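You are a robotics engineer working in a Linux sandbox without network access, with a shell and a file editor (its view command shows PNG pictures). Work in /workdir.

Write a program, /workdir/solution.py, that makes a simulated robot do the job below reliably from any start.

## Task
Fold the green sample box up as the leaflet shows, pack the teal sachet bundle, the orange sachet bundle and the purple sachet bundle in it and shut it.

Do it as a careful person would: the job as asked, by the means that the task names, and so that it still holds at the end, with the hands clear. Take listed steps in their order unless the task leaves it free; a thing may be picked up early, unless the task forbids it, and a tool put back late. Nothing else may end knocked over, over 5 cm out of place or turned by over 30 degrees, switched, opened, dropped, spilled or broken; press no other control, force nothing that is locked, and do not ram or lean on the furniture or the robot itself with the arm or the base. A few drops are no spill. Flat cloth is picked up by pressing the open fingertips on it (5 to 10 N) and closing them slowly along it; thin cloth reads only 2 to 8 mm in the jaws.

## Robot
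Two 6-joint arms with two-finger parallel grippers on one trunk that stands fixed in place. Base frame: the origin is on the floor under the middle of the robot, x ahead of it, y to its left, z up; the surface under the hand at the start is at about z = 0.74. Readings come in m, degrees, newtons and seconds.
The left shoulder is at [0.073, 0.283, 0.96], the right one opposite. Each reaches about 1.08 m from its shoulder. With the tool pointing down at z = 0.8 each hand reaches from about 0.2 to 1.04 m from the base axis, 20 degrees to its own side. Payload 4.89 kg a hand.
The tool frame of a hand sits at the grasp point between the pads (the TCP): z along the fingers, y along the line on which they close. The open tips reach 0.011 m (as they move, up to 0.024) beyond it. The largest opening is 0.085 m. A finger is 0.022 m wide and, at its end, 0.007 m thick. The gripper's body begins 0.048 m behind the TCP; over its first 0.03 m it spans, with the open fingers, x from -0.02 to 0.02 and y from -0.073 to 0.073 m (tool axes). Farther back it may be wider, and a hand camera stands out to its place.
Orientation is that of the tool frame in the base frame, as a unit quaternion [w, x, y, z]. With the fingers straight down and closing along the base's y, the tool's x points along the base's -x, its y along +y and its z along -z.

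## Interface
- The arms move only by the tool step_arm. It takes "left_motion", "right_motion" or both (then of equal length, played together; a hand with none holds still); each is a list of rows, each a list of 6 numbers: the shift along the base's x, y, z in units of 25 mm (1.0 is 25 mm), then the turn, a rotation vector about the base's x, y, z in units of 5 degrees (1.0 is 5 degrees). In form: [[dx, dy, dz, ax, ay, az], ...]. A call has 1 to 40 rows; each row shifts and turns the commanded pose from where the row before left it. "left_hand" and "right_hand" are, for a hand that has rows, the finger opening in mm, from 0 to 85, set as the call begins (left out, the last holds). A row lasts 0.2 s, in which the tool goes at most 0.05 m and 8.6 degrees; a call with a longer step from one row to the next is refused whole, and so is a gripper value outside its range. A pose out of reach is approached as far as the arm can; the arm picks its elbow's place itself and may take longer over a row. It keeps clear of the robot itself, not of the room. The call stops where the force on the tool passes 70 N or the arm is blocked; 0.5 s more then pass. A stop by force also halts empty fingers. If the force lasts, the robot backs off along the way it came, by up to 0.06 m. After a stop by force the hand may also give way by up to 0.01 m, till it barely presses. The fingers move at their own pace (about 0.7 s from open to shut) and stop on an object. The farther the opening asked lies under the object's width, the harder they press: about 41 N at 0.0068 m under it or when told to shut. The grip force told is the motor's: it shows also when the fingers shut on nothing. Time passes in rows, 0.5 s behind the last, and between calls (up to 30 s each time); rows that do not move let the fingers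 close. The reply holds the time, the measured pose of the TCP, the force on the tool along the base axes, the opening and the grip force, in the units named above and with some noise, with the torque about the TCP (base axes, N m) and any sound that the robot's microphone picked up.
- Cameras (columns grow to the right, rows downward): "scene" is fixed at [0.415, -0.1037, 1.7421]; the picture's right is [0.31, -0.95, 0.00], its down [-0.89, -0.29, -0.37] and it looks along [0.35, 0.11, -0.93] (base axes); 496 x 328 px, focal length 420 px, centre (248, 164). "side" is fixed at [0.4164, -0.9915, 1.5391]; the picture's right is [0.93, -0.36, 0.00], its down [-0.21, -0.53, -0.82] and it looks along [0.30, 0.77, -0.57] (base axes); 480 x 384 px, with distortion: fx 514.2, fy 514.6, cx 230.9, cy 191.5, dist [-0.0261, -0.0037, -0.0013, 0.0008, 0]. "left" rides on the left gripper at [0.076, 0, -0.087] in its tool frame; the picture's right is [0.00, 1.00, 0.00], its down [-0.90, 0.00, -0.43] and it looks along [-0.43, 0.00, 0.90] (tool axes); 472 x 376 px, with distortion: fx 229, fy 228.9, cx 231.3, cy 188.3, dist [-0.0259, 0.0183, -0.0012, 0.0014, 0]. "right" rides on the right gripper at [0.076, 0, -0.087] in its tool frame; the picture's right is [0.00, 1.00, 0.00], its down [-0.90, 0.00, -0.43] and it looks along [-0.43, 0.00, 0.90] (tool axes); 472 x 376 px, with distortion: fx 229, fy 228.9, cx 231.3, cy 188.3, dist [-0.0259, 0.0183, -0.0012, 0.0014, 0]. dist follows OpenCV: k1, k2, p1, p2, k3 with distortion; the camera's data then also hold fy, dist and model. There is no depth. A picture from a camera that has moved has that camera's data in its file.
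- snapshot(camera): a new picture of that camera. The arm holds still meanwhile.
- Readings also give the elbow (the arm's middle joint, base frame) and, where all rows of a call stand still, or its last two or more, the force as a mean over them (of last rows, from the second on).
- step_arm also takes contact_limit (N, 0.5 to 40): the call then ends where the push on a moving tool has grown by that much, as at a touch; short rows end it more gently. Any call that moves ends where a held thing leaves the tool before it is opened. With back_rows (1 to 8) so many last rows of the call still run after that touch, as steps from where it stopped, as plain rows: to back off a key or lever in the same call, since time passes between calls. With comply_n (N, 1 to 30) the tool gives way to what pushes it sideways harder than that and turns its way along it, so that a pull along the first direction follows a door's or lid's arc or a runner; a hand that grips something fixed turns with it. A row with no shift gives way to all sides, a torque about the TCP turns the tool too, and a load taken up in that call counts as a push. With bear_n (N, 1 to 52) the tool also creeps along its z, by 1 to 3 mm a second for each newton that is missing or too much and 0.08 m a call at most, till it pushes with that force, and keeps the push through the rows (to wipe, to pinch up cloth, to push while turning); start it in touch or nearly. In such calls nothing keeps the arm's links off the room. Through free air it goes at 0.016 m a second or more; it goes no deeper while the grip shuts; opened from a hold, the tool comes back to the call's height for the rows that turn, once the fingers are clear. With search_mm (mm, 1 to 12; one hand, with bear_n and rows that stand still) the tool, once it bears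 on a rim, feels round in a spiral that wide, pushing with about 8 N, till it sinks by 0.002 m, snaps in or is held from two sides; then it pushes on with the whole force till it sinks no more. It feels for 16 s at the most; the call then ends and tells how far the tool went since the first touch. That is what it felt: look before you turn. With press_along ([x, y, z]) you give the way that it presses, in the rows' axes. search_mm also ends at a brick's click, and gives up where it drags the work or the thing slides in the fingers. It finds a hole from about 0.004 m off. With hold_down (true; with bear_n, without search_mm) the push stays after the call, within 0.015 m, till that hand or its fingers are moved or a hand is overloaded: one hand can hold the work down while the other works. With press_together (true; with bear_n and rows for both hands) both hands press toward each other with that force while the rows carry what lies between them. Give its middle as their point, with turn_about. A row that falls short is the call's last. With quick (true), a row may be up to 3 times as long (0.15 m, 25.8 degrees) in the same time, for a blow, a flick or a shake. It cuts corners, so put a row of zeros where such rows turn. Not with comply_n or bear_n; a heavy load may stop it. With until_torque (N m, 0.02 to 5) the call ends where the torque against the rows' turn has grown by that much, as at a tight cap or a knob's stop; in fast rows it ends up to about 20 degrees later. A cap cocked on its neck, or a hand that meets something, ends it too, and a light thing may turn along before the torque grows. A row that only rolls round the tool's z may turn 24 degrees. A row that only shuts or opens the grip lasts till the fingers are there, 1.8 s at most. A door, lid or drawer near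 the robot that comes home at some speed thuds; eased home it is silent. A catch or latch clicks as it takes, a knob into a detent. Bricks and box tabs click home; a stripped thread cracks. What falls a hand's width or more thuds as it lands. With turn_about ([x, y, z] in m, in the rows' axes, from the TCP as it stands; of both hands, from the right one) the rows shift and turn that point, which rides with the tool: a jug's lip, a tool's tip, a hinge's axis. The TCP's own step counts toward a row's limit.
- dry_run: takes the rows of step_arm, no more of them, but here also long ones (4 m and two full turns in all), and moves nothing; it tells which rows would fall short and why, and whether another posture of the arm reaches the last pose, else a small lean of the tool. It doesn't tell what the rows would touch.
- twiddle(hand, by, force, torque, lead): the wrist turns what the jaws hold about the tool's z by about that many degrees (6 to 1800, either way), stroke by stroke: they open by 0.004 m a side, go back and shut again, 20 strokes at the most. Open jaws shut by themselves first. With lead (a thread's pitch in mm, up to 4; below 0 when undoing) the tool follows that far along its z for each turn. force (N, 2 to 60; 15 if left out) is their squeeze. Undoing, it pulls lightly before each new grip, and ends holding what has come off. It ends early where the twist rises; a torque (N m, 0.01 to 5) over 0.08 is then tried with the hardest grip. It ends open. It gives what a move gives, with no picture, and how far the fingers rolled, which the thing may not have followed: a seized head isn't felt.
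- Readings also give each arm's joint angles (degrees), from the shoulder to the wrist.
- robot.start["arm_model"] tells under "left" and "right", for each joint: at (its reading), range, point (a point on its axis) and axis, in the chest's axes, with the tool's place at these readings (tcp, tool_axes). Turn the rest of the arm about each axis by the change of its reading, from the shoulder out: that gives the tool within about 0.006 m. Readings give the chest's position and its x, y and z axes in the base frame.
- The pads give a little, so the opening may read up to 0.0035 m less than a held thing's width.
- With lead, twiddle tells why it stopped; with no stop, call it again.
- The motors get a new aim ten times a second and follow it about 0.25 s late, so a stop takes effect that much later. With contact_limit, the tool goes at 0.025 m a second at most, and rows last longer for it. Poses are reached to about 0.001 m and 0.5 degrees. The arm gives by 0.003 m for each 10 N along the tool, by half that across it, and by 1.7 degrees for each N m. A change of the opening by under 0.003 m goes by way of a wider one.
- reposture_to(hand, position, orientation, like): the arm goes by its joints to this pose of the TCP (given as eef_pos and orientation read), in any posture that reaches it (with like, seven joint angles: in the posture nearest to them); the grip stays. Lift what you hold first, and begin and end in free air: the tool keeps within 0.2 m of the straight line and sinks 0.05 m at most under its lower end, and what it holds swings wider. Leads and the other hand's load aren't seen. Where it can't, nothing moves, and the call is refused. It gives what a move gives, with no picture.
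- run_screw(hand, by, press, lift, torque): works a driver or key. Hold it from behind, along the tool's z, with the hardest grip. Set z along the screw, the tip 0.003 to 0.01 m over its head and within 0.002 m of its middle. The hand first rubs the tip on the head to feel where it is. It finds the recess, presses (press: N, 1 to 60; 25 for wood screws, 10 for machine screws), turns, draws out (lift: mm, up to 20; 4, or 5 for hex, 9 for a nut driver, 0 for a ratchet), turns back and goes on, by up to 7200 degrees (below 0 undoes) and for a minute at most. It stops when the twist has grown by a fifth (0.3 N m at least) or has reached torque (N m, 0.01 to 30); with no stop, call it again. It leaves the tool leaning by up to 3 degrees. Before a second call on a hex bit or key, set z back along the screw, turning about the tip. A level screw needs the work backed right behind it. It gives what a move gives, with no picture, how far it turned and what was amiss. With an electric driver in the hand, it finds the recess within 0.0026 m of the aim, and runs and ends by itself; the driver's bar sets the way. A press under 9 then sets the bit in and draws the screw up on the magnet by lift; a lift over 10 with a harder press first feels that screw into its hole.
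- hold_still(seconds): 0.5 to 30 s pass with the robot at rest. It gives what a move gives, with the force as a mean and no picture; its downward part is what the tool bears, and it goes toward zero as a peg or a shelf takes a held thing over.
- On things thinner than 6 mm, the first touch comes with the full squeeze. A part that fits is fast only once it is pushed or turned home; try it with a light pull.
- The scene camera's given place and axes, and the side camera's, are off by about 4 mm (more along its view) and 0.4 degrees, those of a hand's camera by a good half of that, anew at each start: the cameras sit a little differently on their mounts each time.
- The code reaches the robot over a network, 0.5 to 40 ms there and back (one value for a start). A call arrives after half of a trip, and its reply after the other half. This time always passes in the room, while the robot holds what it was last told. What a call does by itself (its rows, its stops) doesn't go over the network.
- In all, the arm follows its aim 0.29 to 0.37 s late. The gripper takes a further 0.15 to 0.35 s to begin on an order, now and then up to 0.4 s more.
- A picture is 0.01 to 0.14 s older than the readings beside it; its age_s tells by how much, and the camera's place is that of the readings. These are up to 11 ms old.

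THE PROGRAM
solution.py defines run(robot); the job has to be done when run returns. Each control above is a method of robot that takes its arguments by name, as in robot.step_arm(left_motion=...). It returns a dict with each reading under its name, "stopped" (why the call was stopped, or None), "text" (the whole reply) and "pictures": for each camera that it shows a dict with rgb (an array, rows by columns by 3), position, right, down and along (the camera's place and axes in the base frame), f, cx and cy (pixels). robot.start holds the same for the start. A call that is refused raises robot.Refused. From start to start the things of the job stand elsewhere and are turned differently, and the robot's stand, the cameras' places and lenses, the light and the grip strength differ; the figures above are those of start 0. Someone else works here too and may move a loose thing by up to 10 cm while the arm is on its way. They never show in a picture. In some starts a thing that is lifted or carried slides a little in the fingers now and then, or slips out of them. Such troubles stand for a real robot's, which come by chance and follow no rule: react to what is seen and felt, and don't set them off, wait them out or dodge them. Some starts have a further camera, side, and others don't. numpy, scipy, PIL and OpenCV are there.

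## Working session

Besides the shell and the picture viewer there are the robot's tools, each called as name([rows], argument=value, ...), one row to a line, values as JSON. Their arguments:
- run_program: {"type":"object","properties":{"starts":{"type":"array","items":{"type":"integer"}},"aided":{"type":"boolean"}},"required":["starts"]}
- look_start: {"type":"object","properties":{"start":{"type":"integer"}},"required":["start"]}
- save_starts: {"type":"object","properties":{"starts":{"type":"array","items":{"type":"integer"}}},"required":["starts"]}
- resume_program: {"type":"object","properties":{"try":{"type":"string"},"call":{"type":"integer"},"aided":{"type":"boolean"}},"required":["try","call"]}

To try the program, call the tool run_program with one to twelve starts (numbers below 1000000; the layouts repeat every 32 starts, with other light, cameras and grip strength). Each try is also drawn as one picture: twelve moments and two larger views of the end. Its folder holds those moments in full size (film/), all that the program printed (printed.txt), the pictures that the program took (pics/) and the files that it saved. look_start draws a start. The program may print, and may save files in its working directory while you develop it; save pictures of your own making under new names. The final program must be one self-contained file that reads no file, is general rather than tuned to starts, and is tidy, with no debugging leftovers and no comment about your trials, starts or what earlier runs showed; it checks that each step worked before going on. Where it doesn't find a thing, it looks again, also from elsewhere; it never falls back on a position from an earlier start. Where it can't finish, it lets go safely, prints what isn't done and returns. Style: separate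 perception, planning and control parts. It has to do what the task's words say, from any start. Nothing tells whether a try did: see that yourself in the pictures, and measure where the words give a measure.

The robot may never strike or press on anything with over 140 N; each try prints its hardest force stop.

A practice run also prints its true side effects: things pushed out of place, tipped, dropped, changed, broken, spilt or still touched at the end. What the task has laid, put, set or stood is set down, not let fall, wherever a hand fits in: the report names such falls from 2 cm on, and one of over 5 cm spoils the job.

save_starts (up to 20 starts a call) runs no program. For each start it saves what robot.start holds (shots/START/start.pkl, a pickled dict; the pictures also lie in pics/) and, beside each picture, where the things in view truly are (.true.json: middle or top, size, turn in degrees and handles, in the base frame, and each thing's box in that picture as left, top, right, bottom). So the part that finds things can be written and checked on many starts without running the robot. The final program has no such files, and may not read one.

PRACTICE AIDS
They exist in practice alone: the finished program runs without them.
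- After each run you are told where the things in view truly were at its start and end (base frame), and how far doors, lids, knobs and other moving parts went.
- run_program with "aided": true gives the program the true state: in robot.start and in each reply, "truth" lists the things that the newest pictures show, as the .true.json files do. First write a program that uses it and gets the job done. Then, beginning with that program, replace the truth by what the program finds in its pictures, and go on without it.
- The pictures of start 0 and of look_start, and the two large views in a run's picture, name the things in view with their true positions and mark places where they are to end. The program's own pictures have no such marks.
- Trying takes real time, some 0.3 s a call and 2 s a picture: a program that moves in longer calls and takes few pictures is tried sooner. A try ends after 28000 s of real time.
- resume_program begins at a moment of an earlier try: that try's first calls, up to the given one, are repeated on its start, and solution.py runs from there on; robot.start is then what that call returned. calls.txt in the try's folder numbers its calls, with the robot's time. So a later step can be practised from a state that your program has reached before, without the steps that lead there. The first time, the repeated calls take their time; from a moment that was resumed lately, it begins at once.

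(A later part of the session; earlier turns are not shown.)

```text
truly, at the end (base frame, m): green sample box middle [0.655, -0.033, 0.741], turned -89.0 degrees; teal sachet bundle middle [0.658, 0.025, 0.754], turned 1.0 degrees; green sample box inside top [0.659, -0.033, 0.743], turned -89.0 degrees; orange sachet bundle middle [0.661, -0.09, 0.754], turned 5.0 degrees; purple sachet bundle middle [0.659, -0.033, 0.754], turned 2.0 degrees; green sample box left wall top middle [0.653, 0.072, 0.796], turned to 90.5 degrees (shut 90.0, open 0.0); green sample box right wall top middle [0.657, -0.138, 0.797], turned to 89.5 degrees (shut 90.0, open 0.0); green sample box left lid wing middle [0.653, 0.064, 0.774], turned to 88.9 degrees (shut 90.0, open 0.0); green sample box right lid wing middle [0.658, -0.13, 0.774], turned to 88.9 degrees (shut 90.0, open 0.0); green sample box left outer wall middle [0.652, 0.075, 0.769], turned to 89.5 degrees (shut 90.0, open 0.0); green sample box right outer wall middle [0.657, -0.142, 0.769], turned to 89.5 degrees (shut 90.0, open 0.0); green sample box right front ear middle [0.625, -0.139, 0.77], turned to 89.4 degrees (shut 90.0, open 0.0); green sample box left inner wall middle [0.653, 0.068, 0.77], turned to 88.7 degrees (shut 90.0, open 0.0); green sample box right inner wall middle [0.657, -0.134, 0.77], turned to 89.8 degrees (shut 90.0, open 0.0); green sample box left front ear middle [0.621, 0.071, 0.77], turned to 89.4 degrees (shut 90.0, open 0.0); green sample box left back ear middle [0.681, 0.073, 0.767], turned to 89.4 degrees (shut 90.0, open 0.0)
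truly, parts that move: green sample box right front ear turns from 90 (shut) to 0 (open) degrees: -0 at the start, -6.2 to 149.7 on the way, 89.4 at the end; green sample box right inner wall turns from 90 (shut) to 0 (open) degrees: -0 at the start, -0 to 110.6 on the way, 89.8 at the end; green sample box right wall top turns from 90 (shut) to 0 (open) degrees: -0 at the start, -0 to 99.1 on the way, 89.5 at the end; green sample box right outer wall turns from 90 (shut) to 0 (open) degrees: -0 at the start, -0 to 90.4 on the way, 89.5 at the end; green sample box left front ear turns from 90 (shut) to 0 (open) degrees: -0 at the start, -6.2 to 150 on the way, 89.4 at the end; green sample box left inner wall turns from 90 (shut) to 0 (open) degrees: -0 at the start, -0 to 108.9 on the way, 88.7 at the end; green sample box left wall top turns from 90 (shut) to 0 (open) degrees: -0 at the start, -1 to 98.8 on the way, 90.5 at the end; green sample box front wall turns from 90 (shut) to 0 (open) degrees: 0 at the start, 0 to 137.7 on the way, 83.9 at the end
The box is folded, packed and shut.

start 118: the program ran to its end; ended at 723 s after 359 calls; force stops 0; side effects: none; picture: runs/063_start118/film.png
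truly, at the start (base frame, m): green sample box middle [0.752, -0.021, 0.741], turned -67.0 degrees; teal sachet bundle middle [0.996, 0.259, 0.751], turned 124.0 degrees; green sample box inside top [0.756, -0.02, 0.743], turned -67.0 degrees; orange sachet bundle middle [0.826, 0.293, 0.751], turned -156.0 degrees; purple sachet bundle middle [0.91, -0.363, 0.751], turned 117.0 degrees; green sample box left inner wall middle [0.675, 0.16, 0.741], turned to 0.0 degrees (shut 90.0, open 0.0); green sample box left front ear middle [0.631, 0.065, 0.741], turned to -0.0 degrees (shut 90.0, open 0.0); green sample box front wall middle [0.679, -0.052, 0.741], turned to 0.0 degrees (shut 90.0, open 0.0); green sample box left wall top middle [0.686, 0.132, 0.741], turned to 0.0 degrees (shut 90.0, open 0.0); green sample box right front ear middle [0.731, -0.169, 0.741], turned to -0.0 degrees (shut 90.0, open 0.0); green sample box left outer wall middle [0.698, 0.104, 0.741], turned to -0.0 degrees (shut 90.0, open 0.0); green sample box left back ear middle [0.773, 0.126, 0.741], turned to 0.0 degrees (shut 90.0, open 0.0); green sample box right outer wall middle [0.805, -0.146, 0.741], turned to -0.0 degrees (shut 90.0, open 0.0); green sample box right wall top middle [0.818, -0.175, 0.741], turned to 0.0 degrees (shut 90.0, open 0.0); green sample box right inner wall middle [0.829, -0.202, 0.741], turned to 0.0 degrees (shut 90.0, open 0.0); green sample box left lid wing middle [0.85, 0.148, 0.741], turned to 0.0 degrees (shut 90.0, open 0.0)
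truly, at the end (base frame, m): green sample box middle [0.714, -0.025, 0.741], turned -89.0 degrees; teal sachet bundle middle [0.715, 0.033, 0.754], turned -180.0 degrees; green sample box inside top [0.718, -0.025, 0.743], turned -89.0 degrees; orange sachet bundle middle [0.717, -0.084, 0.754], turned -179.0 degrees; purple sachet bundle middle [0.717, -0.025, 0.754], turned -180.0 degrees; green sample box left wall top middle [0.712, 0.08, 0.797], turned to 89.9 degrees (shut 90.0, open 0.0); green sample box right wall top middle [0.715, -0.13, 0.797], turned to 89.7 degrees (shut 90.0, open 0.0); green sample box left lid wing middle [0.713, 0.072, 0.774], turned to 88.9 degrees (shut 90.0, open 0.0); green sample box right lid wing middle [0.716, -0.122, 0.774], turned to 88.9 degrees (shut 90.0, open 0.0); green sample box left outer wall middle [0.712, 0.084, 0.769], turned to 89.5 degrees (shut 90.0, open 0.0); green sample box right outer wall middle [0.715, -0.133, 0.769], turned to 89.5 degrees (shut 90.0, open 0.0); green sample box left inner wall middle [0.712, 0.076, 0.77], turned to 89.3 degrees (shut 90.0, open 0.0); green sample box right front ear middle [0.683, -0.13, 0.77], turned to 89.4 degrees (shut 90.0, open 0.0); green sample box right inner wall middle [0.715, -0.126, 0.77], turned to 89.5 degrees (shut 90.0, open 0.0); green sample box left front ear middle [0.68, 0.08, 0.77], turned to 89.4 degrees (shut 90.0, open 0.0); green sample box left back ear middle [0.741, 0.081, 0.767], turned to 89.4 degrees (shut 90.0, open 0.0)
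truly, parts that move: green sample box left inner wall turns from 90 (shut) to 0 (open) degrees: 0 at the start, 0 to 108.9 on the way, 89.3 at the end; green sample box left front ear turns from 90 (shut) to 0 (open) degrees: -0 at the start, -7.2 to 147.2 on the way, 89.4 at the end; green sample box front wall turns from 90 (shut) to 0 (open) degrees: 0 at the start, 0 to 138.2 on the way, 83.8 at the end; green sample box left wall top turns from 90 (shut) to 0 (open) degrees: 0 at the start, -1 to 98.8 on the way, 89.9 at the end; green sample box right front ear turns from 90 (shut) to 0 (open) degrees: -0 at the start, -7.2 to 149.3 on the way, 89.4 at the end; green sample box left outer wall turns from 90 (shut) to 0 (open) degrees: -0 at the start, -0.1 to 90.4 on the way, 89.5 at the end; green sample box left back ear turns from 90 (shut) to 0 (open) degrees: 0 at the start, -71.9 to 147.4 on the way, 89.4 at the end; green sample box right outer wall turns from 90 (shut) to 0 (open) degrees: -0 at the start, -0 to 90.4 on the way, 89.5 at the end
The box is folded, packed and shut.

start 119: the program ran to its end; ended at 804 s after 393 calls; force stops 0; side effects: none; picture: runs/063_start119/film.png
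truly, at the start (base frame, m): green sample box middle [0.747, -0.014, 0.741], turned -115.0 degrees; teal sachet bundle middle [0.731, 0.385, 0.751], turned -40.0 degrees; green sample box inside top [0.751, -0.015, 0.743], turned -115.0 degrees; orange sachet bundle middle [0.886, 0.304, 0.751], turned 104.0 degrees; purple sachet bundle middle [0.89, -0.397, 0.751], turned 179.0 degrees; green sample box right front ear middle [0.623, -0.096, 0.741], turned to -0.0 degrees (shut 90.0, open 0.0); green sample box left front ear middle [0.731, 0.135, 0.741], turned to -0.0 degrees (shut 90.0, open 0.0); green sample box right inner wall middle [0.663, -0.192, 0.741], turned to 0.0 degrees (shut 90.0, open 0.0); green sample box right wall top middle [0.676, -0.165, 0.741], turned to 0.0 degrees (shut 90.0, open 0.0); green sample box right outer wall middle [0.689, -0.137, 0.741], turned to -0.0 degrees (shut 90.0, open 0.0); green sample box front wall middle [0.676, 0.02, 0.741], turned to 0.0 degrees (shut 90.0, open 0.0); green sample box left outer wall middle [0.805, 0.109, 0.741], turned to -0.0 degrees (shut 90.0, open 0.0); green sample box left wall top middle [0.818, 0.137, 0.741], turned to -0.0 degrees (shut 90.0, open 0.0); green sample box left inner wall middle [0.831, 0.164, 0.741], turned to 0.0 degrees (shut 90.0, open 0.0); green sample box right back ear middle [0.763, -0.162, 0.741], turned to 0.0 degrees (shut 90.0, open 0.0); green sample box left back ear middle [0.871, 0.068, 0.741], turned to 0.0 degrees (shut 90.0, open 0.0)
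truly, at the end (base frame, m): green sample box middle [0.657, -0.042, 0.741], turned -88.0 degrees; teal sachet bundle middle [0.664, 0.019, 0.754], turned -4.0 degrees; green sample box inside top [0.661, -0.042, 0.743], turned -88.0 degrees; orange sachet bundle middle [0.659, -0.101, 0.754], turned -175.0 degrees; purple sachet bundle middle [0.66, -0.045, 0.754], turned -178.0 degrees; green sample box left wall top middle [0.652, 0.063, 0.797], turned to 89.2 degrees (shut 90.0, open 0.0); green sample box right wall top middle [0.661, -0.147, 0.797], turned to 88.6 degrees (shut 90.0, open 0.0); green sample box left lid wing middle [0.653, 0.055, 0.774], turned to 88.9 degrees (shut 90.0, open 0.0); green sample box right lid wing middle [0.662, -0.139, 0.774], turned to 88.9 degrees (shut 90.0, open 0.0); green sample box left outer wall middle [0.652, 0.067, 0.769], turned to 89.5 degrees (shut 90.0, open 0.0); green sample box left inner wall middle [0.653, 0.059, 0.77], turned to 90.0 degrees (shut 90.0, open 0.0); green sample box right front ear middle [0.629, -0.148, 0.77], turned to 89.4 degrees (shut 90.0, open 0.0); green sample box right outer wall middle [0.661, -0.15, 0.769], turned to 89.5 degrees (shut 90.0, open 0.0); green sample box left front ear middle [0.62, 0.062, 0.77], turned to 89.4 degrees (shut 90.0, open 0.0); green sample box right inner wall middle [0.661, -0.143, 0.77], turned to 90.7 degrees (shut 90.0, open 0.0); green sample box left back ear middle [0.681, 0.064, 0.767], turned to 89.4 degrees (shut 90.0, open 0.0)
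truly, parts that move: green sample box right front ear turns from 90 (shut) to 0 (open) degrees: -0 at the start, -5.2 to 149.7 on the way, 89.4 at the end; green sample box left front ear turns from 90 (shut) to 0 (open) degrees: -0 at the start, -5.2 to 151.3 on the way, 89.4 at the end; green sample box right inner wall turns from 90 (shut) to 0 (open) degrees: 0 at the start, 0 to 110 on the way, 90.7 at the end; green sample box right wall top turns from 90 (shut) to 0 (open) degrees: 0 at the start, 0 to 99.1 on the way, 88.6 at the end; green sample box right outer wall turns from 90 (shut) to 0 (open) degrees: -0 at the start, -0 to 90.4 on the way, 89.5 at the end; green sample box front wall turns from 90 (shut) to 0 (open) degrees: 0 at the start, -1 to 137.2 on the way, 83.7 at the end; green sample box left outer wall turns from 90 (shut) to 0 (open) degrees: -0 at the start, -0.1 to 90.4 on the way, 89.5 at the end; green sample box left wall top turns from 90 (shut) to 0 (open) degrees: -0 at the start, -0.9 to 99 on the way, 89.2 at the end
pack: the orange bundle slipped out of the fingers
pack: the orange bundle does not go in
The box is folded, packed and shut.

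start 121: the program ran to its end; ended at 679 s after 355 calls; force stops 0; side effects: none; picture: runs/063_start121/film.png
truly, at the start (base frame, m): green sample box middle [0.83, -0.106, 0.741], turned 51.0 degrees; teal sachet bundle middle [0.894, 0.213, 0.751], turned -48.0 degrees; green sample box inside top [0.827, -0.103, 0.743], turned 51.0 degrees; orange sachet bundle middle [1.04, 0.194, 0.751], turned -174.0 degrees; purple sachet bundle middle [0.802, -0.335, 0.751], turned 21.0 degrees; green sample box tuck flap middle [0.651, 0.039, 0.741], turned to -0.0 degrees (shut 90.0, open 0.0); green sample box left inner wall middle [0.706, -0.259, 0.741], turned to -0.0 degrees (shut 90.0, open 0.0); green sample box left wall top middle [0.725, -0.236, 0.741], turned to -0.0 degrees (shut 90.0, open 0.0); green sample box left outer wall middle [0.744, -0.212, 0.741], turned to -0.0 degrees (shut 90.0, open 0.0); green sample box left back ear middle [0.69, -0.156, 0.741], turned to 0.0 degrees (shut 90.0, open 0.0); green sample box lid middle [0.708, -0.008, 0.741], turned to -0.0 degrees (shut 90.0, open 0.0); green sample box left front ear middle [0.81, -0.254, 0.741], turned to -0.0 degrees (shut 90.0, open 0.0); green sample box right lid wing middle [0.781, 0.084, 0.741], turned to 0.0 degrees (shut 90.0, open 0.0); green sample box left lid wing middle [0.634, -0.098, 0.741], turned to 0.0 degrees (shut 90.0, open 0.0); green sample box back wall middle [0.768, -0.056, 0.741], turned to -0.0 degrees (shut 90.0, open 0.0); green sample box right back ear middle [0.85, 0.042, 0.741], turned to 0.0 degrees (shut 90.0, open 0.0)
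truly, at the end (base frame, m): green sample box middle [0.705, -0.035, 0.741], turned -92.0 degrees; teal sachet bundle middle [0.894, 0.213, 0.751], turned -48.0 degrees; green sample box inside top [0.709, -0.035, 0.743], turned -92.0 degrees; orange sachet bundle middle [1.025, 0.221, 0.751], turned -174.0 degrees; purple sachet bundle middle [0.804, -0.378, 0.751], turned 20.0 degrees; green sample box tuck flap middle [0.762, -0.037, 0.92], turned to 1.0 degrees (shut 90.0, open 0.0); green sample box right lid wing middle [0.756, -0.154, 0.847], turned to -0.0 degrees (shut 90.0, open 0.0); green sample box left lid wing middle [0.764, 0.08, 0.847], turned to 0.0 degrees (shut 90.0, open 0.0); green sample box right wall top middle [0.701, -0.14, 0.796], turned to 94.4 degrees (shut 90.0, open 0.0); green sample box left wall top middle [0.709, 0.07, 0.796], turned to 94.8 degrees (shut 90.0, open 0.0); green sample box right front ear middle [0.671, -0.139, 0.768], turned to 89.4 degrees (shut 90.0, open 0.0); green sample box left front ear middle [0.679, 0.071, 0.768], turned to 89.4 degrees (shut 90.0, open 0.0); green sample box right outer wall middle [0.701, -0.143, 0.769], turned to 89.5 degrees (shut 90.0, open 0.0); green sample box right inner wall middle [0.701, -0.136, 0.769], turned to 84.8 degrees (shut 90.0, open 0.0); green sample box left outer wall middle [0.709, 0.074, 0.769], turned to 89.4 degrees (shut 90.0, open 0.0); green sample box lid middle [0.76, -0.037, 0.846], turned to -0.1 degrees (shut 90.0, open 0.0)
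truly, parts that move: green sample box tuck flap turns from 90 (shut) to 0 (open) degrees: -0 at the start, -0 to 2.4 on the way, 1 at the end; green sample box left inner wall turns from 90 (shut) to 0 (open) degrees: -0 at the start, -0 to 104.6 on the way, 84.4 at the end; green sample box left wall top turns from 90 (shut) to 0 (open) degrees: -0 at the start, -0.9 to 99.1 on the way, 94.8 at the end; green sample box left outer wall turns from 90 (shut) to 0 (open) degrees: -0 at the start, -0.5 to 90 on the way, 89.4 at the end; green sample box left back ear turns from 90 (shut) to 0 (open) degrees: 0 at the start, -73.2 to 0 on the way, -66.4 at the end; green sample box lid turns from 90 (shut) to 0 (open) degrees: -0 at the start, -5 to 11.2 on the way, -0.1 at the end; green sample box left front ear turns from 90 (shut) to 0 (open) degrees: -0 at the start, -4.2 to 150 on the way, 89.4 at the end; green sample box right lid wing turns from 90 (shut) to 0 (open) degrees: 0 at the start, 0 to 0.1 on the way, -0 at the end
pack: the teal bundle is no longer where it was
pack: the teal bundle is no longer where it was
pack: the teal bundle is no longer where it was
pack: the teal bundle is no longer where it was
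pack: the teal bundle is no longer where it was
pack: the teal bundle is no longer where it was
pack: the teal bundle is no longer where it was
pack: the teal bundle is no longer where it was
pack: the teal bundle is no longer where it was
Not done: packing the bundles, shutting the box (the teal bundle is not in the box)

start 123: the program ran to its end; ended at 740 s after 374 calls; force stops 0; side effects: none; picture: runs/063_start123/film.png
truly, at the start (base frame, m): green sample box middle [0.774, -0.024, 0.741], turned -83.0 degrees; teal sachet bundle middle [0.708, 0.262, 0.751], turned 49.0 degrees; green sample box inside top [0.778, -0.024, 0.743], turned -83.0 degrees; orange sachet bundle middle [1.009, 0.223, 0.751], turned -148.0 degrees; purple sachet bundle middle [0.886, -0.418, 0.751], turned -66.0 degrees; green sample box right front ear middle [0.712, -0.16, 0.741], turned to -0.0 degrees (shut 90.0, open 0.0); green sample box right inner wall middle [0.798, -0.219, 0.741], turned to 0.0 degrees (shut 90.0, open 0.0); green sample box left inner wall middle [0.75, 0.171, 0.741], turned to 0.0 degrees (shut 90.0, open 0.0); green sample box right wall top middle [0.794, -0.19, 0.741], turned to 0.0 degrees (shut 90.0, open 0.0); green sample box right outer wall middle [0.79, -0.159, 0.741], turned to -0.0 degrees (shut 90.0, open 0.0); green sample box left wall top middle [0.754, 0.142, 0.741], turned to -0.0 degrees (shut 90.0, open 0.0); green sample box left front ear middle [0.681, 0.093, 0.741], turned to -0.0 degrees (shut 90.0, open 0.0); green sample box left outer wall middle [0.757, 0.111, 0.741], turned to -0.0 degrees (shut 90.0, open 0.0); green sample box front wall middle [0.696, -0.034, 0.741], turned to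 0.0 degrees (shut 90.0, open 0.0); green sample box left back ear middle [0.836, 0.112, 0.741], turned to 0.0 degrees (shut 90.0, open 0.0); green sample box right back ear middle [0.866, -0.141, 0.741], turned to 0.0 degrees (shut 90.0, open 0.0)
truly, at the end (base frame, m): green sample box middle [0.66, -0.037, 0.741], turned -90.0 degrees; teal sachet bundle middle [0.666, 0.021, 0.754], turned 0.0 degrees; green sample box inside top [0.664, -0.037, 0.743], turned -90.0 degrees; orange sachet bundle middle [0.663, -0.096, 0.754], turned -179.0 degrees; purple sachet bundle middle [0.662, -0.037, 0.754], turned 0.0 degrees; green sample box right wall top middle [0.659, -0.142, 0.796], turned to 90.8 degrees (shut 90.0, open 0.0); green sample box left wall top middle [0.66, 0.068, 0.796], turned to 91.1 degrees (shut 90.0, open 0.0); green sample box right lid wing middle [0.66, -0.134, 0.774], turned to 88.9 degrees (shut 90.0, open 0.0); green sample box left lid wing middle [0.661, 0.06, 0.774], turned to 88.9 degrees (shut 90.0, open 0.0); green sample box right outer wall middle [0.659, -0.146, 0.769], turned to 89.5 degrees (shut 90.0, open 0.0); green sample box right inner wall middle [0.659, -0.138, 0.77], turned to 88.5 degrees (shut 90.0, open 0.0); green sample box right front ear middle [0.627, -0.142, 0.77], turned to 89.4 degrees (shut 90.0, open 0.0); green sample box left outer wall middle [0.66, 0.072, 0.769], turned to 89.5 degrees (shut 90.0, open 0.0); green sample box left front ear middle [0.628, 0.068, 0.77], turned to 89.4 degrees (shut 90.0, open 0.0); green sample box left inner wall middle [0.66, 0.064, 0.77], turned to 88.1 degrees (shut 90.0, open 0.0); green sample box right back ear middle [0.688, -0.142, 0.767], turned to 89.4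 degrees (shut 90.0, open 0.0)
truly, parts that move: green sample box right front ear turns from 90 (shut) to 0 (open) degrees: -0 at the start, -8.1 to 150.9 on the way, 89.4 at the end; green sample box right inner wall turns from 90 (shut) to 0 (open) degrees: 0 at the start, 0 to 108.7 on the way, 88.5 at the end; green sample box left inner wall turns from 90 (shut) to 0 (open) degrees: 0 at the start, 0 to 109.1 on the way, 88.1 at the end; green sample box right wall top turns from 90 (shut) to 0 (open) degrees: 0 at the start, 0 to 99.5 on the way, 90.8 at the end; green sample box right outer wall turns from 90 (shut) to 0 (open) degrees: -0 at the start, -0 to 90.5 on the way, 89.5 at the end; green sample box left wall top turns from 90 (shut) to 0 (open) degrees: -0 at the start, -0.9 to 99.4 on the way, 91.1 at the end; green sample box left front ear turns from 90 (shut) to 0 (open) degrees: -0 at the start, -8.1 to 146.3 on the way, 89.4 at the end; green sample box left outer wall turns from 90 (shut) to 0 (open) degrees: -0 at the start, -0.1 to 90.5 on the way, 89.5 at the end
The box is folded, packed and shut.

start 124: the program ran to its end; ended at 771 s after 374 calls; force stops 0; side effects: none; picture: runs/063_start124/film.png
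truly, at the start (base frame, m): green sample box middle [0.727, 0.057, 0.741], turned -86.0 degrees; teal sachet bundle middle [0.907, 0.413, 0.751], turned 140.0 degrees; green sample box inside top [0.731, 0.058, 0.743], turned -86.0 degrees; orange sachet bundle middle [0.923, 0.306, 0.751], turned -144.0 degrees; purple sachet bundle middle [0.769, -0.236, 0.751], turned -114.0 degrees; green sample box right front ear middle [0.657, -0.074, 0.741], turned to -0.0 degrees (shut 90.0, open 0.0); green sample box left inner wall middle [0.715, 0.254, 0.741], turned to 0.0 degrees (shut 90.0, open 0.0); green sample box left wall top middle [0.716, 0.224, 0.741], turned to -0.0 degrees (shut 90.0, open 0.0); green sample box left front ear middle [0.641, 0.18, 0.741], turned to -0.0 degrees (shut 90.0, open 0.0); green sample box left outer wall middle [0.718, 0.193, 0.741], turned to -0.0 degrees (shut 90.0, open 0.0); green sample box right wall top middle [0.737, -0.109, 0.741], turned to 0.0 degrees (shut 90.0, open 0.0); green sample box right outer wall middle [0.735, -0.078, 0.741], turned to -0.0 degrees (shut 90.0, open 0.0); green sample box right inner wall middle [0.739, -0.139, 0.741], turned to 0.0 degrees (shut 90.0, open 0.0); green sample box front wall middle [0.648, 0.053, 0.741], turned to 0.0 degrees (shut 90.0, open 0.0); green sample box left back ear middle [0.796, 0.189, 0.741], turned to 0.0 degrees (shut 90.0, open 0.0); green sample box right back ear middle [0.812, -0.065, 0.741], turned to 0.0 degrees (shut 90.0, open 0.0)
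truly, at the end (base frame, m): green sample box middle [0.653, -0.027, 0.741], turned -91.0 degrees; teal sachet bundle middle [0.657, 0.032, 0.754], turned 177.0 degrees; green sample box inside top [0.657, -0.027, 0.743], turned -91.0 degrees; orange sachet bundle middle [0.656, -0.087, 0.754], turned 179.0 degrees; purple sachet bundle middle [0.657, -0.029, 0.754], turned 179.0 degrees; green sample box left wall top middle [0.655, 0.078, 0.796], turned to 91.2 degrees (shut 90.0, open 0.0); green sample box right wall top middle [0.651, -0.132, 0.796], turned to 90.9 degrees (shut 90.0, open 0.0); green sample box left lid wing middle [0.655, 0.071, 0.774], turned to 88.9 degrees (shut 90.0, open 0.0); green sample box right lid wing middle [0.652, -0.124, 0.774], turned to 88.9 degrees (shut 90.0, open 0.0); green sample box left outer wall middle [0.655, 0.082, 0.769], turned to 89.5 degrees (shut 90.0, open 0.0); green sample box right outer wall middle [0.651, -0.135, 0.769], turned to 89.5 degrees (shut 90.0, open 0.0); green sample box left front ear middle [0.623, 0.079, 0.77], turned to 89.4 degrees (shut 90.0, open 0.0); green sample box left inner wall middle [0.655, 0.075, 0.77], turned to 88.0 degrees (shut 90.0, open 0.0); green sample box right front ear middle [0.619, -0.131, 0.77], turned to 89.4 degrees (shut 90.0, open 0.0); green sample box right inner wall middle [0.651, -0.128, 0.77], turned to 88.3 degrees (shut 90.0, open 0.0); green sample box right back ear middle [0.68, -0.132, 0.767], turned to 89.4 degrees (shut 90.0, open 0.0)
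truly, parts that move: green sample box right front ear turns from 90 (shut) to 0 (open) degrees: -0 at the start, -3.4 to 150.3 on the way, 89.4 at the end; green sample box left inner wall turns from 90 (shut) to 0 (open) degrees: 0 at the start, 0 to 109 on the way, 88 at the end; green sample box left wall top turns from 90 (shut) to 0 (open) degrees: -0 at the start, -0.9 to 99.1 on the way, 91.2 at the end; green sample box left front ear turns from 90 (shut) to 0 (open) degrees: -0 at the start, -3.4 to 146.2 on the way, 89.4 at the end; green sample box left outer wall turns from 90 (shut) to 0 (open) degrees: -0 at the start, -0.1 to 90.4 on the way, 89.5 at the end; green sample box right wall top turns from 90 (shut) to 0 (open) degrees: 0 at the start, 0 to 99.4 on the way, 90.9 at the end; green sample box right outer wall turns from 90 (shut) to 0 (open) degrees: -0 at the start, -0 to 90.4 on the way, 89.5 at the end; green sample box right inner wall turns from 90 (shut) to 0 (open) degrees: 0 at the start, 0 to 110.2 on the way, 88.3 at the end
The box is folded, packed and shut.

start 126: the program ran to its end; ended at 781 s after 386 calls; force stops 0; side effects: none; picture: runs/063_start126/film.png
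truly, at the start (base frame, m): green sample box middle [0.731, -0.018, 0.741], turned -82.0 degrees; teal sachet bundle middle [0.992, 0.413, 0.751], turned 130.0 degrees; green sample box inside top [0.735, -0.017, 0.743], turned -82.0 degrees; orange sachet bundle middle [0.839, 0.353, 0.751], turned 4.0 degrees; purple sachet bundle middle [0.775, -0.326, 0.751], turned 41.0 degrees; green sample box left inner wall middle [0.703, 0.177, 0.741], turned to 0.0 degrees (shut 90.0, open 0.0); green sample box right front ear middle [0.673, -0.155, 0.741], turned to -0.0 degrees (shut 90.0, open 0.0); green sample box left wall top middle [0.707, 0.147, 0.741], turned to -0.0 degrees (shut 90.0, open 0.0); green sample box front wall middle [0.654, -0.029, 0.741], turned to 0.0 degrees (shut 90.0, open 0.0); green sample box left front ear middle [0.636, 0.097, 0.741], turned to -0.0 degrees (shut 90.0, open 0.0); green sample box left outer wall middle [0.712, 0.117, 0.741], turned to -0.0 degrees (shut 90.0, open 0.0); green sample box right outer wall middle [0.751, -0.152, 0.741], turned to -0.0 degrees (shut 90.0, open 0.0); green sample box right wall top middle [0.756, -0.183, 0.741], turned to 0.0 degrees (shut 90.0, open 0.0); green sample box right inner wall middle [0.76, -0.212, 0.741], turned to 0.0 degrees (shut 90.0, open 0.0); green sample box left back ear middle [0.79, 0.119, 0.741], turned to 0.0 degrees (shut 90.0, open 0.0); green sample box right back ear middle [0.827, -0.132, 0.741], turned to 0.0 degrees (shut 90.0, open 0.0)
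truly, at the end (base frame, m): green sample box middle [0.695, -0.029, 0.741], turned -90.0 degrees; teal sachet bundle middle [0.698, 0.03, 0.754], turned -179.0 degrees; green sample box inside top [0.699, -0.029, 0.743], turned -90.0 degrees; orange sachet bundle middle [0.702, -0.088, 0.754], turned 6.0 degrees; purple sachet bundle middle [0.699, -0.027, 0.754], turned 0.0 degrees; green sample box left wall top middle [0.694, 0.077, 0.797], turned to 90.4 degrees (shut 90.0, open 0.0); green sample box right wall top middle [0.696, -0.134, 0.797], turned to 90.4 degrees (shut 90.0, open 0.0); green sample box left lid wing middle [0.695, 0.069, 0.774], turned to 88.9 degrees (shut 90.0, open 0.0); green sample box right lid wing middle [0.696, -0.126, 0.774], turned to 88.9 degrees (shut 90.0, open 0.0); green sample box left outer wall middle [0.694, 0.08, 0.769], turned to 89.5 degrees (shut 90.0, open 0.0); green sample box left inner wall middle [0.694, 0.073, 0.77], turned to 88.8 degrees (shut 90.0, open 0.0); green sample box left front ear middle [0.662, 0.076, 0.77], turned to 89.4 degrees (shut 90.0, open 0.0); green sample box right outer wall middle [0.696, -0.137, 0.769], turned to 89.5 degrees (shut 90.0, open 0.0); green sample box right front ear middle [0.664, -0.134, 0.77], turned to 89.4 degrees (shut 90.0, open 0.0); green sample box right inner wall middle [0.696, -0.13, 0.77], turned to 88.8 degrees (shut 90.0, open 0.0); green sample box left back ear middle [0.722, 0.077, 0.767], turned to 89.4 degrees (shut 90.0, open 0.0)
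truly, parts that move: green sample box left inner wall turns from 90 (shut) to 0 (open) degrees: 0 at the start, 0 to 108.5 on the way, 88.8 at the end; green sample box right front ear turns from 90 (shut) to 0 (open) degrees: -0 at the start, -4.1 to 149.2 on the way, 89.4 at the end; green sample box left wall top turns from 90 (shut) to 0 (open) degrees: -0 at the start, -0.9 to 99.3 on the way, 90.4 at the end; green sample box front wall turns from 90 (shut) to 0 (open) degrees: 0 at the start, -0.5 to 136.6 on the way, 83.9 at the end; green sample box left front ear turns from 90 (shut) to 0 (open) degrees: -0 at the start, -4.1 to 146.5 on the way, 89.4 at the end; green sample box left outer wall turns from 90 (shut) to 0 (open) degrees: -0 at the start, -0.1 to 90.4 on the way, 89.5 at the end; green sample box right outer wall turns from 90 (shut) to 0 (open) degrees: -0 at the start, -0 to 90.4 on the way, 89.5 at the end; green sample box right wall top turns from 90 (shut) to 0 (open) degrees: 0 at the start, 0 to 99.5 on the way, 90.4 at the end
pack: the orange bundle is not in the fingers
The box is folded, packed and shut.

start 127: the program ran to its end; ended at 764 s after 371 calls; force stops 0; side effects: none; picture: runs/063_start127/film.png
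truly, at the start (base frame, m): green sample box middle [0.755, -0.127, 0.741], turned -75.0 degrees; teal sachet bundle middle [0.801, 0.169, 0.751], turned 97.0 degrees; green sample box inside top [0.759, -0.126, 0.743], turned -75.0 degrees; orange sachet bundle middle [0.925, 0.164, 0.751], turned -87.0 degrees; purple sachet bundle middle [0.875, -0.413, 0.751], turned -167.0 degrees; green sample box right front ear middle [0.714, -0.27, 0.741], turned to -0.0 degrees (shut 90.0, open 0.0); green sample box front wall middle [0.679, -0.148, 0.741], turned to 0.0 degrees (shut 90.0, open 0.0); green sample box right outer wall middle [0.791, -0.258, 0.741], turned to -0.0 degrees (shut 90.0, open 0.0); green sample box right wall top middle [0.799, -0.288, 0.741], turned to 0.0 degrees (shut 90.0, open 0.0); green sample box right inner wall middle [0.807, -0.317, 0.741], turned to 0.0 degrees (shut 90.0, open 0.0); green sample box left front ear middle [0.647, -0.025, 0.741], turned to -0.0 degrees (shut 90.0, open 0.0); green sample box right back ear middle [0.864, -0.229, 0.741], turned to 0.0 degrees (shut 90.0, open 0.0); green sample box left inner wall middle [0.703, 0.063, 0.741], turned to 0.0 degrees (shut 90.0, open 0.0); green sample box left wall top middle [0.711, 0.034, 0.741], turned to -0.0 degrees (shut 90.0, open 0.0); green sample box back wall middle [0.831, -0.106, 0.741], turned to -0.0 degrees (shut 90.0, open 0.0); green sample box left outer wall middle [0.719, 0.004, 0.741], turned to -0.0 degrees (shut 90.0, open 0.0)
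truly, at the end (base frame, m): green sample box middle [0.664, -0.034, 0.741], turned -91.0 degrees; teal sachet bundle middle [0.668, 0.025, 0.754], turned 177.0 degrees; green sample box inside top [0.668, -0.034, 0.743], turned -91.0 degrees; orange sachet bundle middle [0.67, -0.091, 0.754], turned 3.0 degrees; purple sachet bundle middle [0.666, -0.034, 0.754], turned 179.0 degrees; green sample box left wall top middle [0.666, 0.071, 0.796], turned to 91.7 degrees (shut 90.0, open 0.0); green sample box right wall top middle [0.663, -0.139, 0.796], turned to 91.6 degrees (shut 90.0, open 0.0); green sample box left lid wing middle [0.667, 0.063, 0.774], turned to 88.9 degrees (shut 90.0, open 0.0); green sample box right lid wing middle [0.663, -0.131, 0.774], turned to 88.9 degrees (shut 90.0, open 0.0); green sample box left outer wall middle [0.666, 0.075, 0.769], turned to 89.5 degrees (shut 90.0, open 0.0); green sample box left front ear middle [0.634, 0.072, 0.77], turned to 89.4 degrees (shut 90.0, open 0.0); green sample box left inner wall middle [0.666, 0.067, 0.77], turned to 87.5 degrees (shut 90.0, open 0.0); green sample box right outer wall middle [0.663, -0.143, 0.769], turned to 89.5 degrees (shut 90.0, open 0.0); green sample box right inner wall middle [0.663, -0.135, 0.77], turned to 87.6 degrees (shut 90.0, open 0.0); green sample box right front ear middle [0.631, -0.139, 0.77], turned to 89.4 degrees (shut 90.0, open 0.0); green sample box left back ear middle [0.695, 0.071, 0.767], turned to 89.4 degrees (shut 90.0, open 0.0)
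truly, parts that move: green sample box right front ear turns from 90 (shut) to 0 (open) degrees: -0 at the start, -6.8 to 147.5 on the way, 89.4 at the end; green sample box front wall turns from 90 (shut) to 0 (open) degrees: 0 at the start, 0 to 138 on the way, 84.2 at the end; green sample box right outer wall turns from 90 (shut) to 0 (open) degrees: -0 at the start, -0 to 90.5 on the way, 89.5 at the end; green sample box right wall top turns from 90 (shut) to 0 (open) degrees: 0 at the start, 0 to 99.2 on the way, 91.6 at the end; green sample box right inner wall turns from 90 (shut) to 0 (open) degrees: 0 at the start, 0 to 110 on the way, 87.6 at the end; green sample box left front ear turns from 90 (shut) to 0 (open) degrees: -0 at the start, -6.8 to 145.8 on the way, 89.4 at the end; green sample box right back ear turns from 90 (shut) to 0 (open) degrees: 0 at the start, -73.7 to 146.1 on the way, 89.4 at the end; green sample box left inner wall turns from 90 (shut) to 0 (open) degrees: 0 at the start, 0 to 109.3 on the way, 87.5 at the end
The box is folded, packed and shut.

start 108: the program ran to its end; ended at 908 s after 443 calls; force stops 0; side effects: none; picture: runs/063_start108/film.png
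truly, at the start (base frame, m): green sample box middle [0.866, -0.058, 0.741], turned 98.0 degrees; teal sachet bundle middle [0.739, 0.205, 0.751], turned 176.0 degrees; green sample box inside top [0.862, -0.058, 0.743], turned 98.0 degrees; orange sachet bundle middle [1.051, 0.052, 0.751], turned 165.0 degrees; purple sachet bundle middle [0.897, -0.357, 0.751], turned 61.0 degrees; green sample box left lid wing middle [0.725, -0.194, 0.741], turned to 0.0 degrees (shut 90.0, open 0.0); green sample box tuck flap middle [0.637, -0.088, 0.741], turned to -0.0 degrees (shut 90.0, open 0.0); green sample box right lid wing middle [0.694, 0.038, 0.741], turned to 0.0 degrees (shut 90.0, open 0.0); green sample box right back ear middle [0.772, 0.058, 0.741], turned to 0.0 degrees (shut 90.0, open 0.0); green sample box right inner wall middle [0.84, 0.138, 0.741], turned to -0.0 degrees (shut 90.0, open 0.0); green sample box lid middle [0.71, -0.078, 0.741], turned to -0.0 degrees (shut 90.0, open 0.0); green sample box right wall top middle [0.844, 0.108, 0.741], turned to -0.0 degrees (shut 90.0, open 0.0); green sample box right outer wall middle [0.848, 0.077, 0.741], turned to -0.0 degrees (shut 90.0, open 0.0); green sample box left back ear middle [0.805, -0.194, 0.741], turned to 0.0 degrees (shut 90.0, open 0.0); green sample box back wall middle [0.787, -0.068, 0.741], turned to -0.0 degrees (shut 90.0, open 0.0); green sample box right front ear middle [0.926, 0.079, 0.741], turned to -0.0 degrees (shut 90.0, open 0.0)
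truly, at the end (base frame, m): green sample box middle [0.746, -0.037, 0.741], turned -90.0 degrees; teal sachet bundle middle [0.75, 0.021, 0.754], turned 178.0 degrees; orange sachet bundle middle [0.751, -0.097, 0.754], turned -176.0 degrees; purple sachet bundle middle [0.751, -0.038, 0.754], turned 1.0 degrees; green sample box left wall top middle [0.746, 0.068, 0.797], turned to 89.6 degrees (shut 90.0, open 0.0); green sample box right wall top middle [0.747, -0.142, 0.797], turned to 89.8 degrees (shut 90.0, open 0.0); green sample box left lid wing middle [0.746, 0.06, 0.774], turned to 88.9 degrees (shut 90.0, open 0.0); green sample box right lid wing middle [0.748, -0.135, 0.774], turned to 88.9 degrees (shut 90.0, open 0.0); green sample box left outer wall middle [0.745, 0.071, 0.769], turned to 89.5 degrees (shut 90.0, open 0.0); green sample box left inner wall middle [0.746, 0.064, 0.77], turned to 89.6 degrees (shut 90.0, open 0.0); green sample box right outer wall middle [0.747, -0.146, 0.769], turned to 89.5 degrees (shut 90.0, open 0.0); green sample box left front ear middle [0.713, 0.068, 0.77], turned to 89.4 degrees (shut 90.0, open 0.0); green sample box right inner wall middle [0.747, -0.139, 0.77], turned to 89.5 degrees (shut 90.0, open 0.0); green sample box right front ear middle [0.715, -0.143, 0.77], turned to 89.4 degrees (shut 90.0, open 0.0); green sample box left back ear middle [0.774, 0.068, 0.767], turned to 89.4 degrees (shut 90.0, open 0.0); green sample box right back ear middle [0.776, -0.142, 0.767], turned to 89.4 degrees (shut 90.0, open 0.0)
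truly, parts that move: green sample box left lid wing turns from 90 (shut) to 0 (open) degrees: 0 at the start, 0 to 150.4 on the way, 88.9 at the end; green sample box tuck flap turns from 90 (shut) to 0 (open) degrees: -0 at the start, -0 to 121.1 on the way, 88.1 at the end; green sample box right lid wing turns from 90 (shut) to 0 (open) degrees: 0 at the start, 0 to 148.5 on the way, 88.9 at the end; green sample box right back ear turns from 90 (shut) to 0 (open) degrees: 0 at the start, -72.9 to 145.8 on the way, 89.4 at the end; green sample box right inner wall turns from 90 (shut) to 0 (open) degrees: -0 at the start, -0 to 109.4 on the way, 89.5 at the end; green sample box lid turns from 90 (shut) to 0 (open) degrees: -0 at the start, -17.4 to 91.3 on the way, 91.3 at the end; green sample box right wall top turns from 90 (shut) to 0 (open) degrees: -0 at the start, -0 to 99 on the way, 89.8 at the end; green sample box right outer wall turns from 90 (shut) to 0 (open) degrees: -0 at the start, -1.1 to 90.4 on the way, 89.5 at the end
pack: the fingers did not get down beside the teal bundle
The box is folded, packed and shut.

start 128: the program ran to its end; ended at 803 s after 406 calls; force stops 0; side effects: none; picture: runs/063_start128/film.png
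truly, at the start (base frame, m): green sample box middle [0.701, -0.052, 0.741], turned -75.0 degrees; teal sachet bundle middle [0.761, 0.212, 0.751], turned -124.0 degrees; green sample box inside top [0.704, -0.051, 0.743], turned -75.0 degrees; orange sachet bundle middle [0.944, 0.346, 0.751], turned 16.0 degrees; purple sachet bundle middle [0.915, -0.265, 0.751], turned 174.0 degrees; green sample box left inner wall middle [0.649, 0.138, 0.741], turned to 0.0 degrees (shut 90.0, open 0.0); green sample box left wall top middle [0.657, 0.11, 0.741], turned to -0.0 degrees (shut 90.0, open 0.0); green sample box left front ear middle [0.593, 0.051, 0.741], turned to -0.0 degrees (shut 90.0, open 0.0); green sample box left outer wall middle [0.665, 0.08, 0.741], turned to -0.0 degrees (shut 90.0, open 0.0); green sample box right front ear middle [0.659, -0.195, 0.741], turned to -0.0 degrees (shut 90.0, open 0.0); green sample box front wall middle [0.625, -0.072, 0.741], turned to 0.0 degrees (shut 90.0, open 0.0); green sample box left back ear middle [0.742, 0.092, 0.741], turned to 0.0 degrees (shut 90.0, open 0.0); green sample box right outer wall middle [0.736, -0.183, 0.741], turned to -0.0 degrees (shut 90.0, open 0.0); green sample box right wall top middle [0.744, -0.213, 0.741], turned to 0.0 degrees (shut 90.0, open 0.0); green sample box right inner wall middle [0.752, -0.242, 0.741], turned to 0.0 degrees (shut 90.0, open 0.0); green sample box left lid wing middle [0.822, 0.102, 0.741], turned to 0.0 degrees (shut 90.0, open 0.0)
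truly, at the end (base frame, m): green sample box middle [0.66, -0.031, 0.741], turned -92.0 degrees; teal sachet bundle middle [0.666, 0.029, 0.754], turned 177.0 degrees; green sample box inside top [0.664, -0.031, 0.743], turned -92.0 degrees; orange sachet bundle middle [0.665, -0.089, 0.754], turned 1.0 degrees; purple sachet bundle middle [0.664, -0.03, 0.754], turned 179.0 degrees; green sample box left wall top middle [0.663, 0.074, 0.796], turned to 90.7 degrees (shut 90.0, open 0.0); green sample box right wall top middle [0.657, -0.136, 0.797], turned to 90.2 degrees (shut 90.0, open 0.0); green sample box left lid wing middle [0.664, 0.066, 0.774], turned to 88.9 degrees (shut 90.0, open 0.0); green sample box right lid wing middle [0.658, -0.129, 0.774], turned to 88.9 degrees (shut 90.0, open 0.0); green sample box left front ear middle [0.631, 0.075, 0.77], turned to 89.4 degrees (shut 90.0, open 0.0); green sample box left outer wall middle [0.663, 0.077, 0.769], turned to 89.5 degrees (shut 90.0, open 0.0); green sample box left inner wall middle [0.663, 0.07, 0.77], turned to 88.6 degrees (shut 90.0, open 0.0); green sample box right outer wall middle [0.657, -0.14, 0.769], turned to 89.5 degrees (shut 90.0, open 0.0); green sample box right inner wall middle [0.657, -0.133, 0.77], turned to 89.1 degrees (shut 90.0, open 0.0); green sample box right front ear middle [0.625, -0.135, 0.77], turned to 89.4 degrees (shut 90.0, open 0.0); green sample box right back ear middle [0.686, -0.137, 0.767], turned to 89.4 degrees (shut 90.0, open 0.0)
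truly, parts that move: green sample box left inner wall turns from 90 (shut) to 0 (open) degrees: 0 at the start, 0 to 110.5 on the way, 88.6 at the end; green sample box left wall top turns from 90 (shut) to 0 (open) degrees: -0 at the start, -0.9 to 99.6 on the way, 90.7 at the end; green sample box left front ear turns from 90 (shut) to 0 (open) degrees: -0 at the start, -6.3 to 149.4 on the way, 89.4 at the end; green sample box left outer wall turns from 90 (shut) to 0 (open) degrees: -0 at the start, -0.1 to 90.5 on the way, 89.5 at the end; green sample box right front ear turns from 90 (shut) to 0 (open) degrees: -0 at the start, -6.3 to 150.5 on the way, 89.4 at the end; green sample box front wall turns from 90 (shut) to 0 (open) degrees: 0 at the start, -0.4 to 137.7 on the way, 83.9 at the end; green sample box left back ear turns from 90 (shut) to 0 (open) degrees: 0 at the start, -74.1 to 146.7 on the way, 89.4 at the end; green sample box right outer wall turns from 90 (shut) to 0 (open) degrees: -0 at the start, -0.1 to 90.4 on the way, 89.5 at the end
pack: the orange bundle slipped out of the fingers
The box is folded, packed and shut.
```

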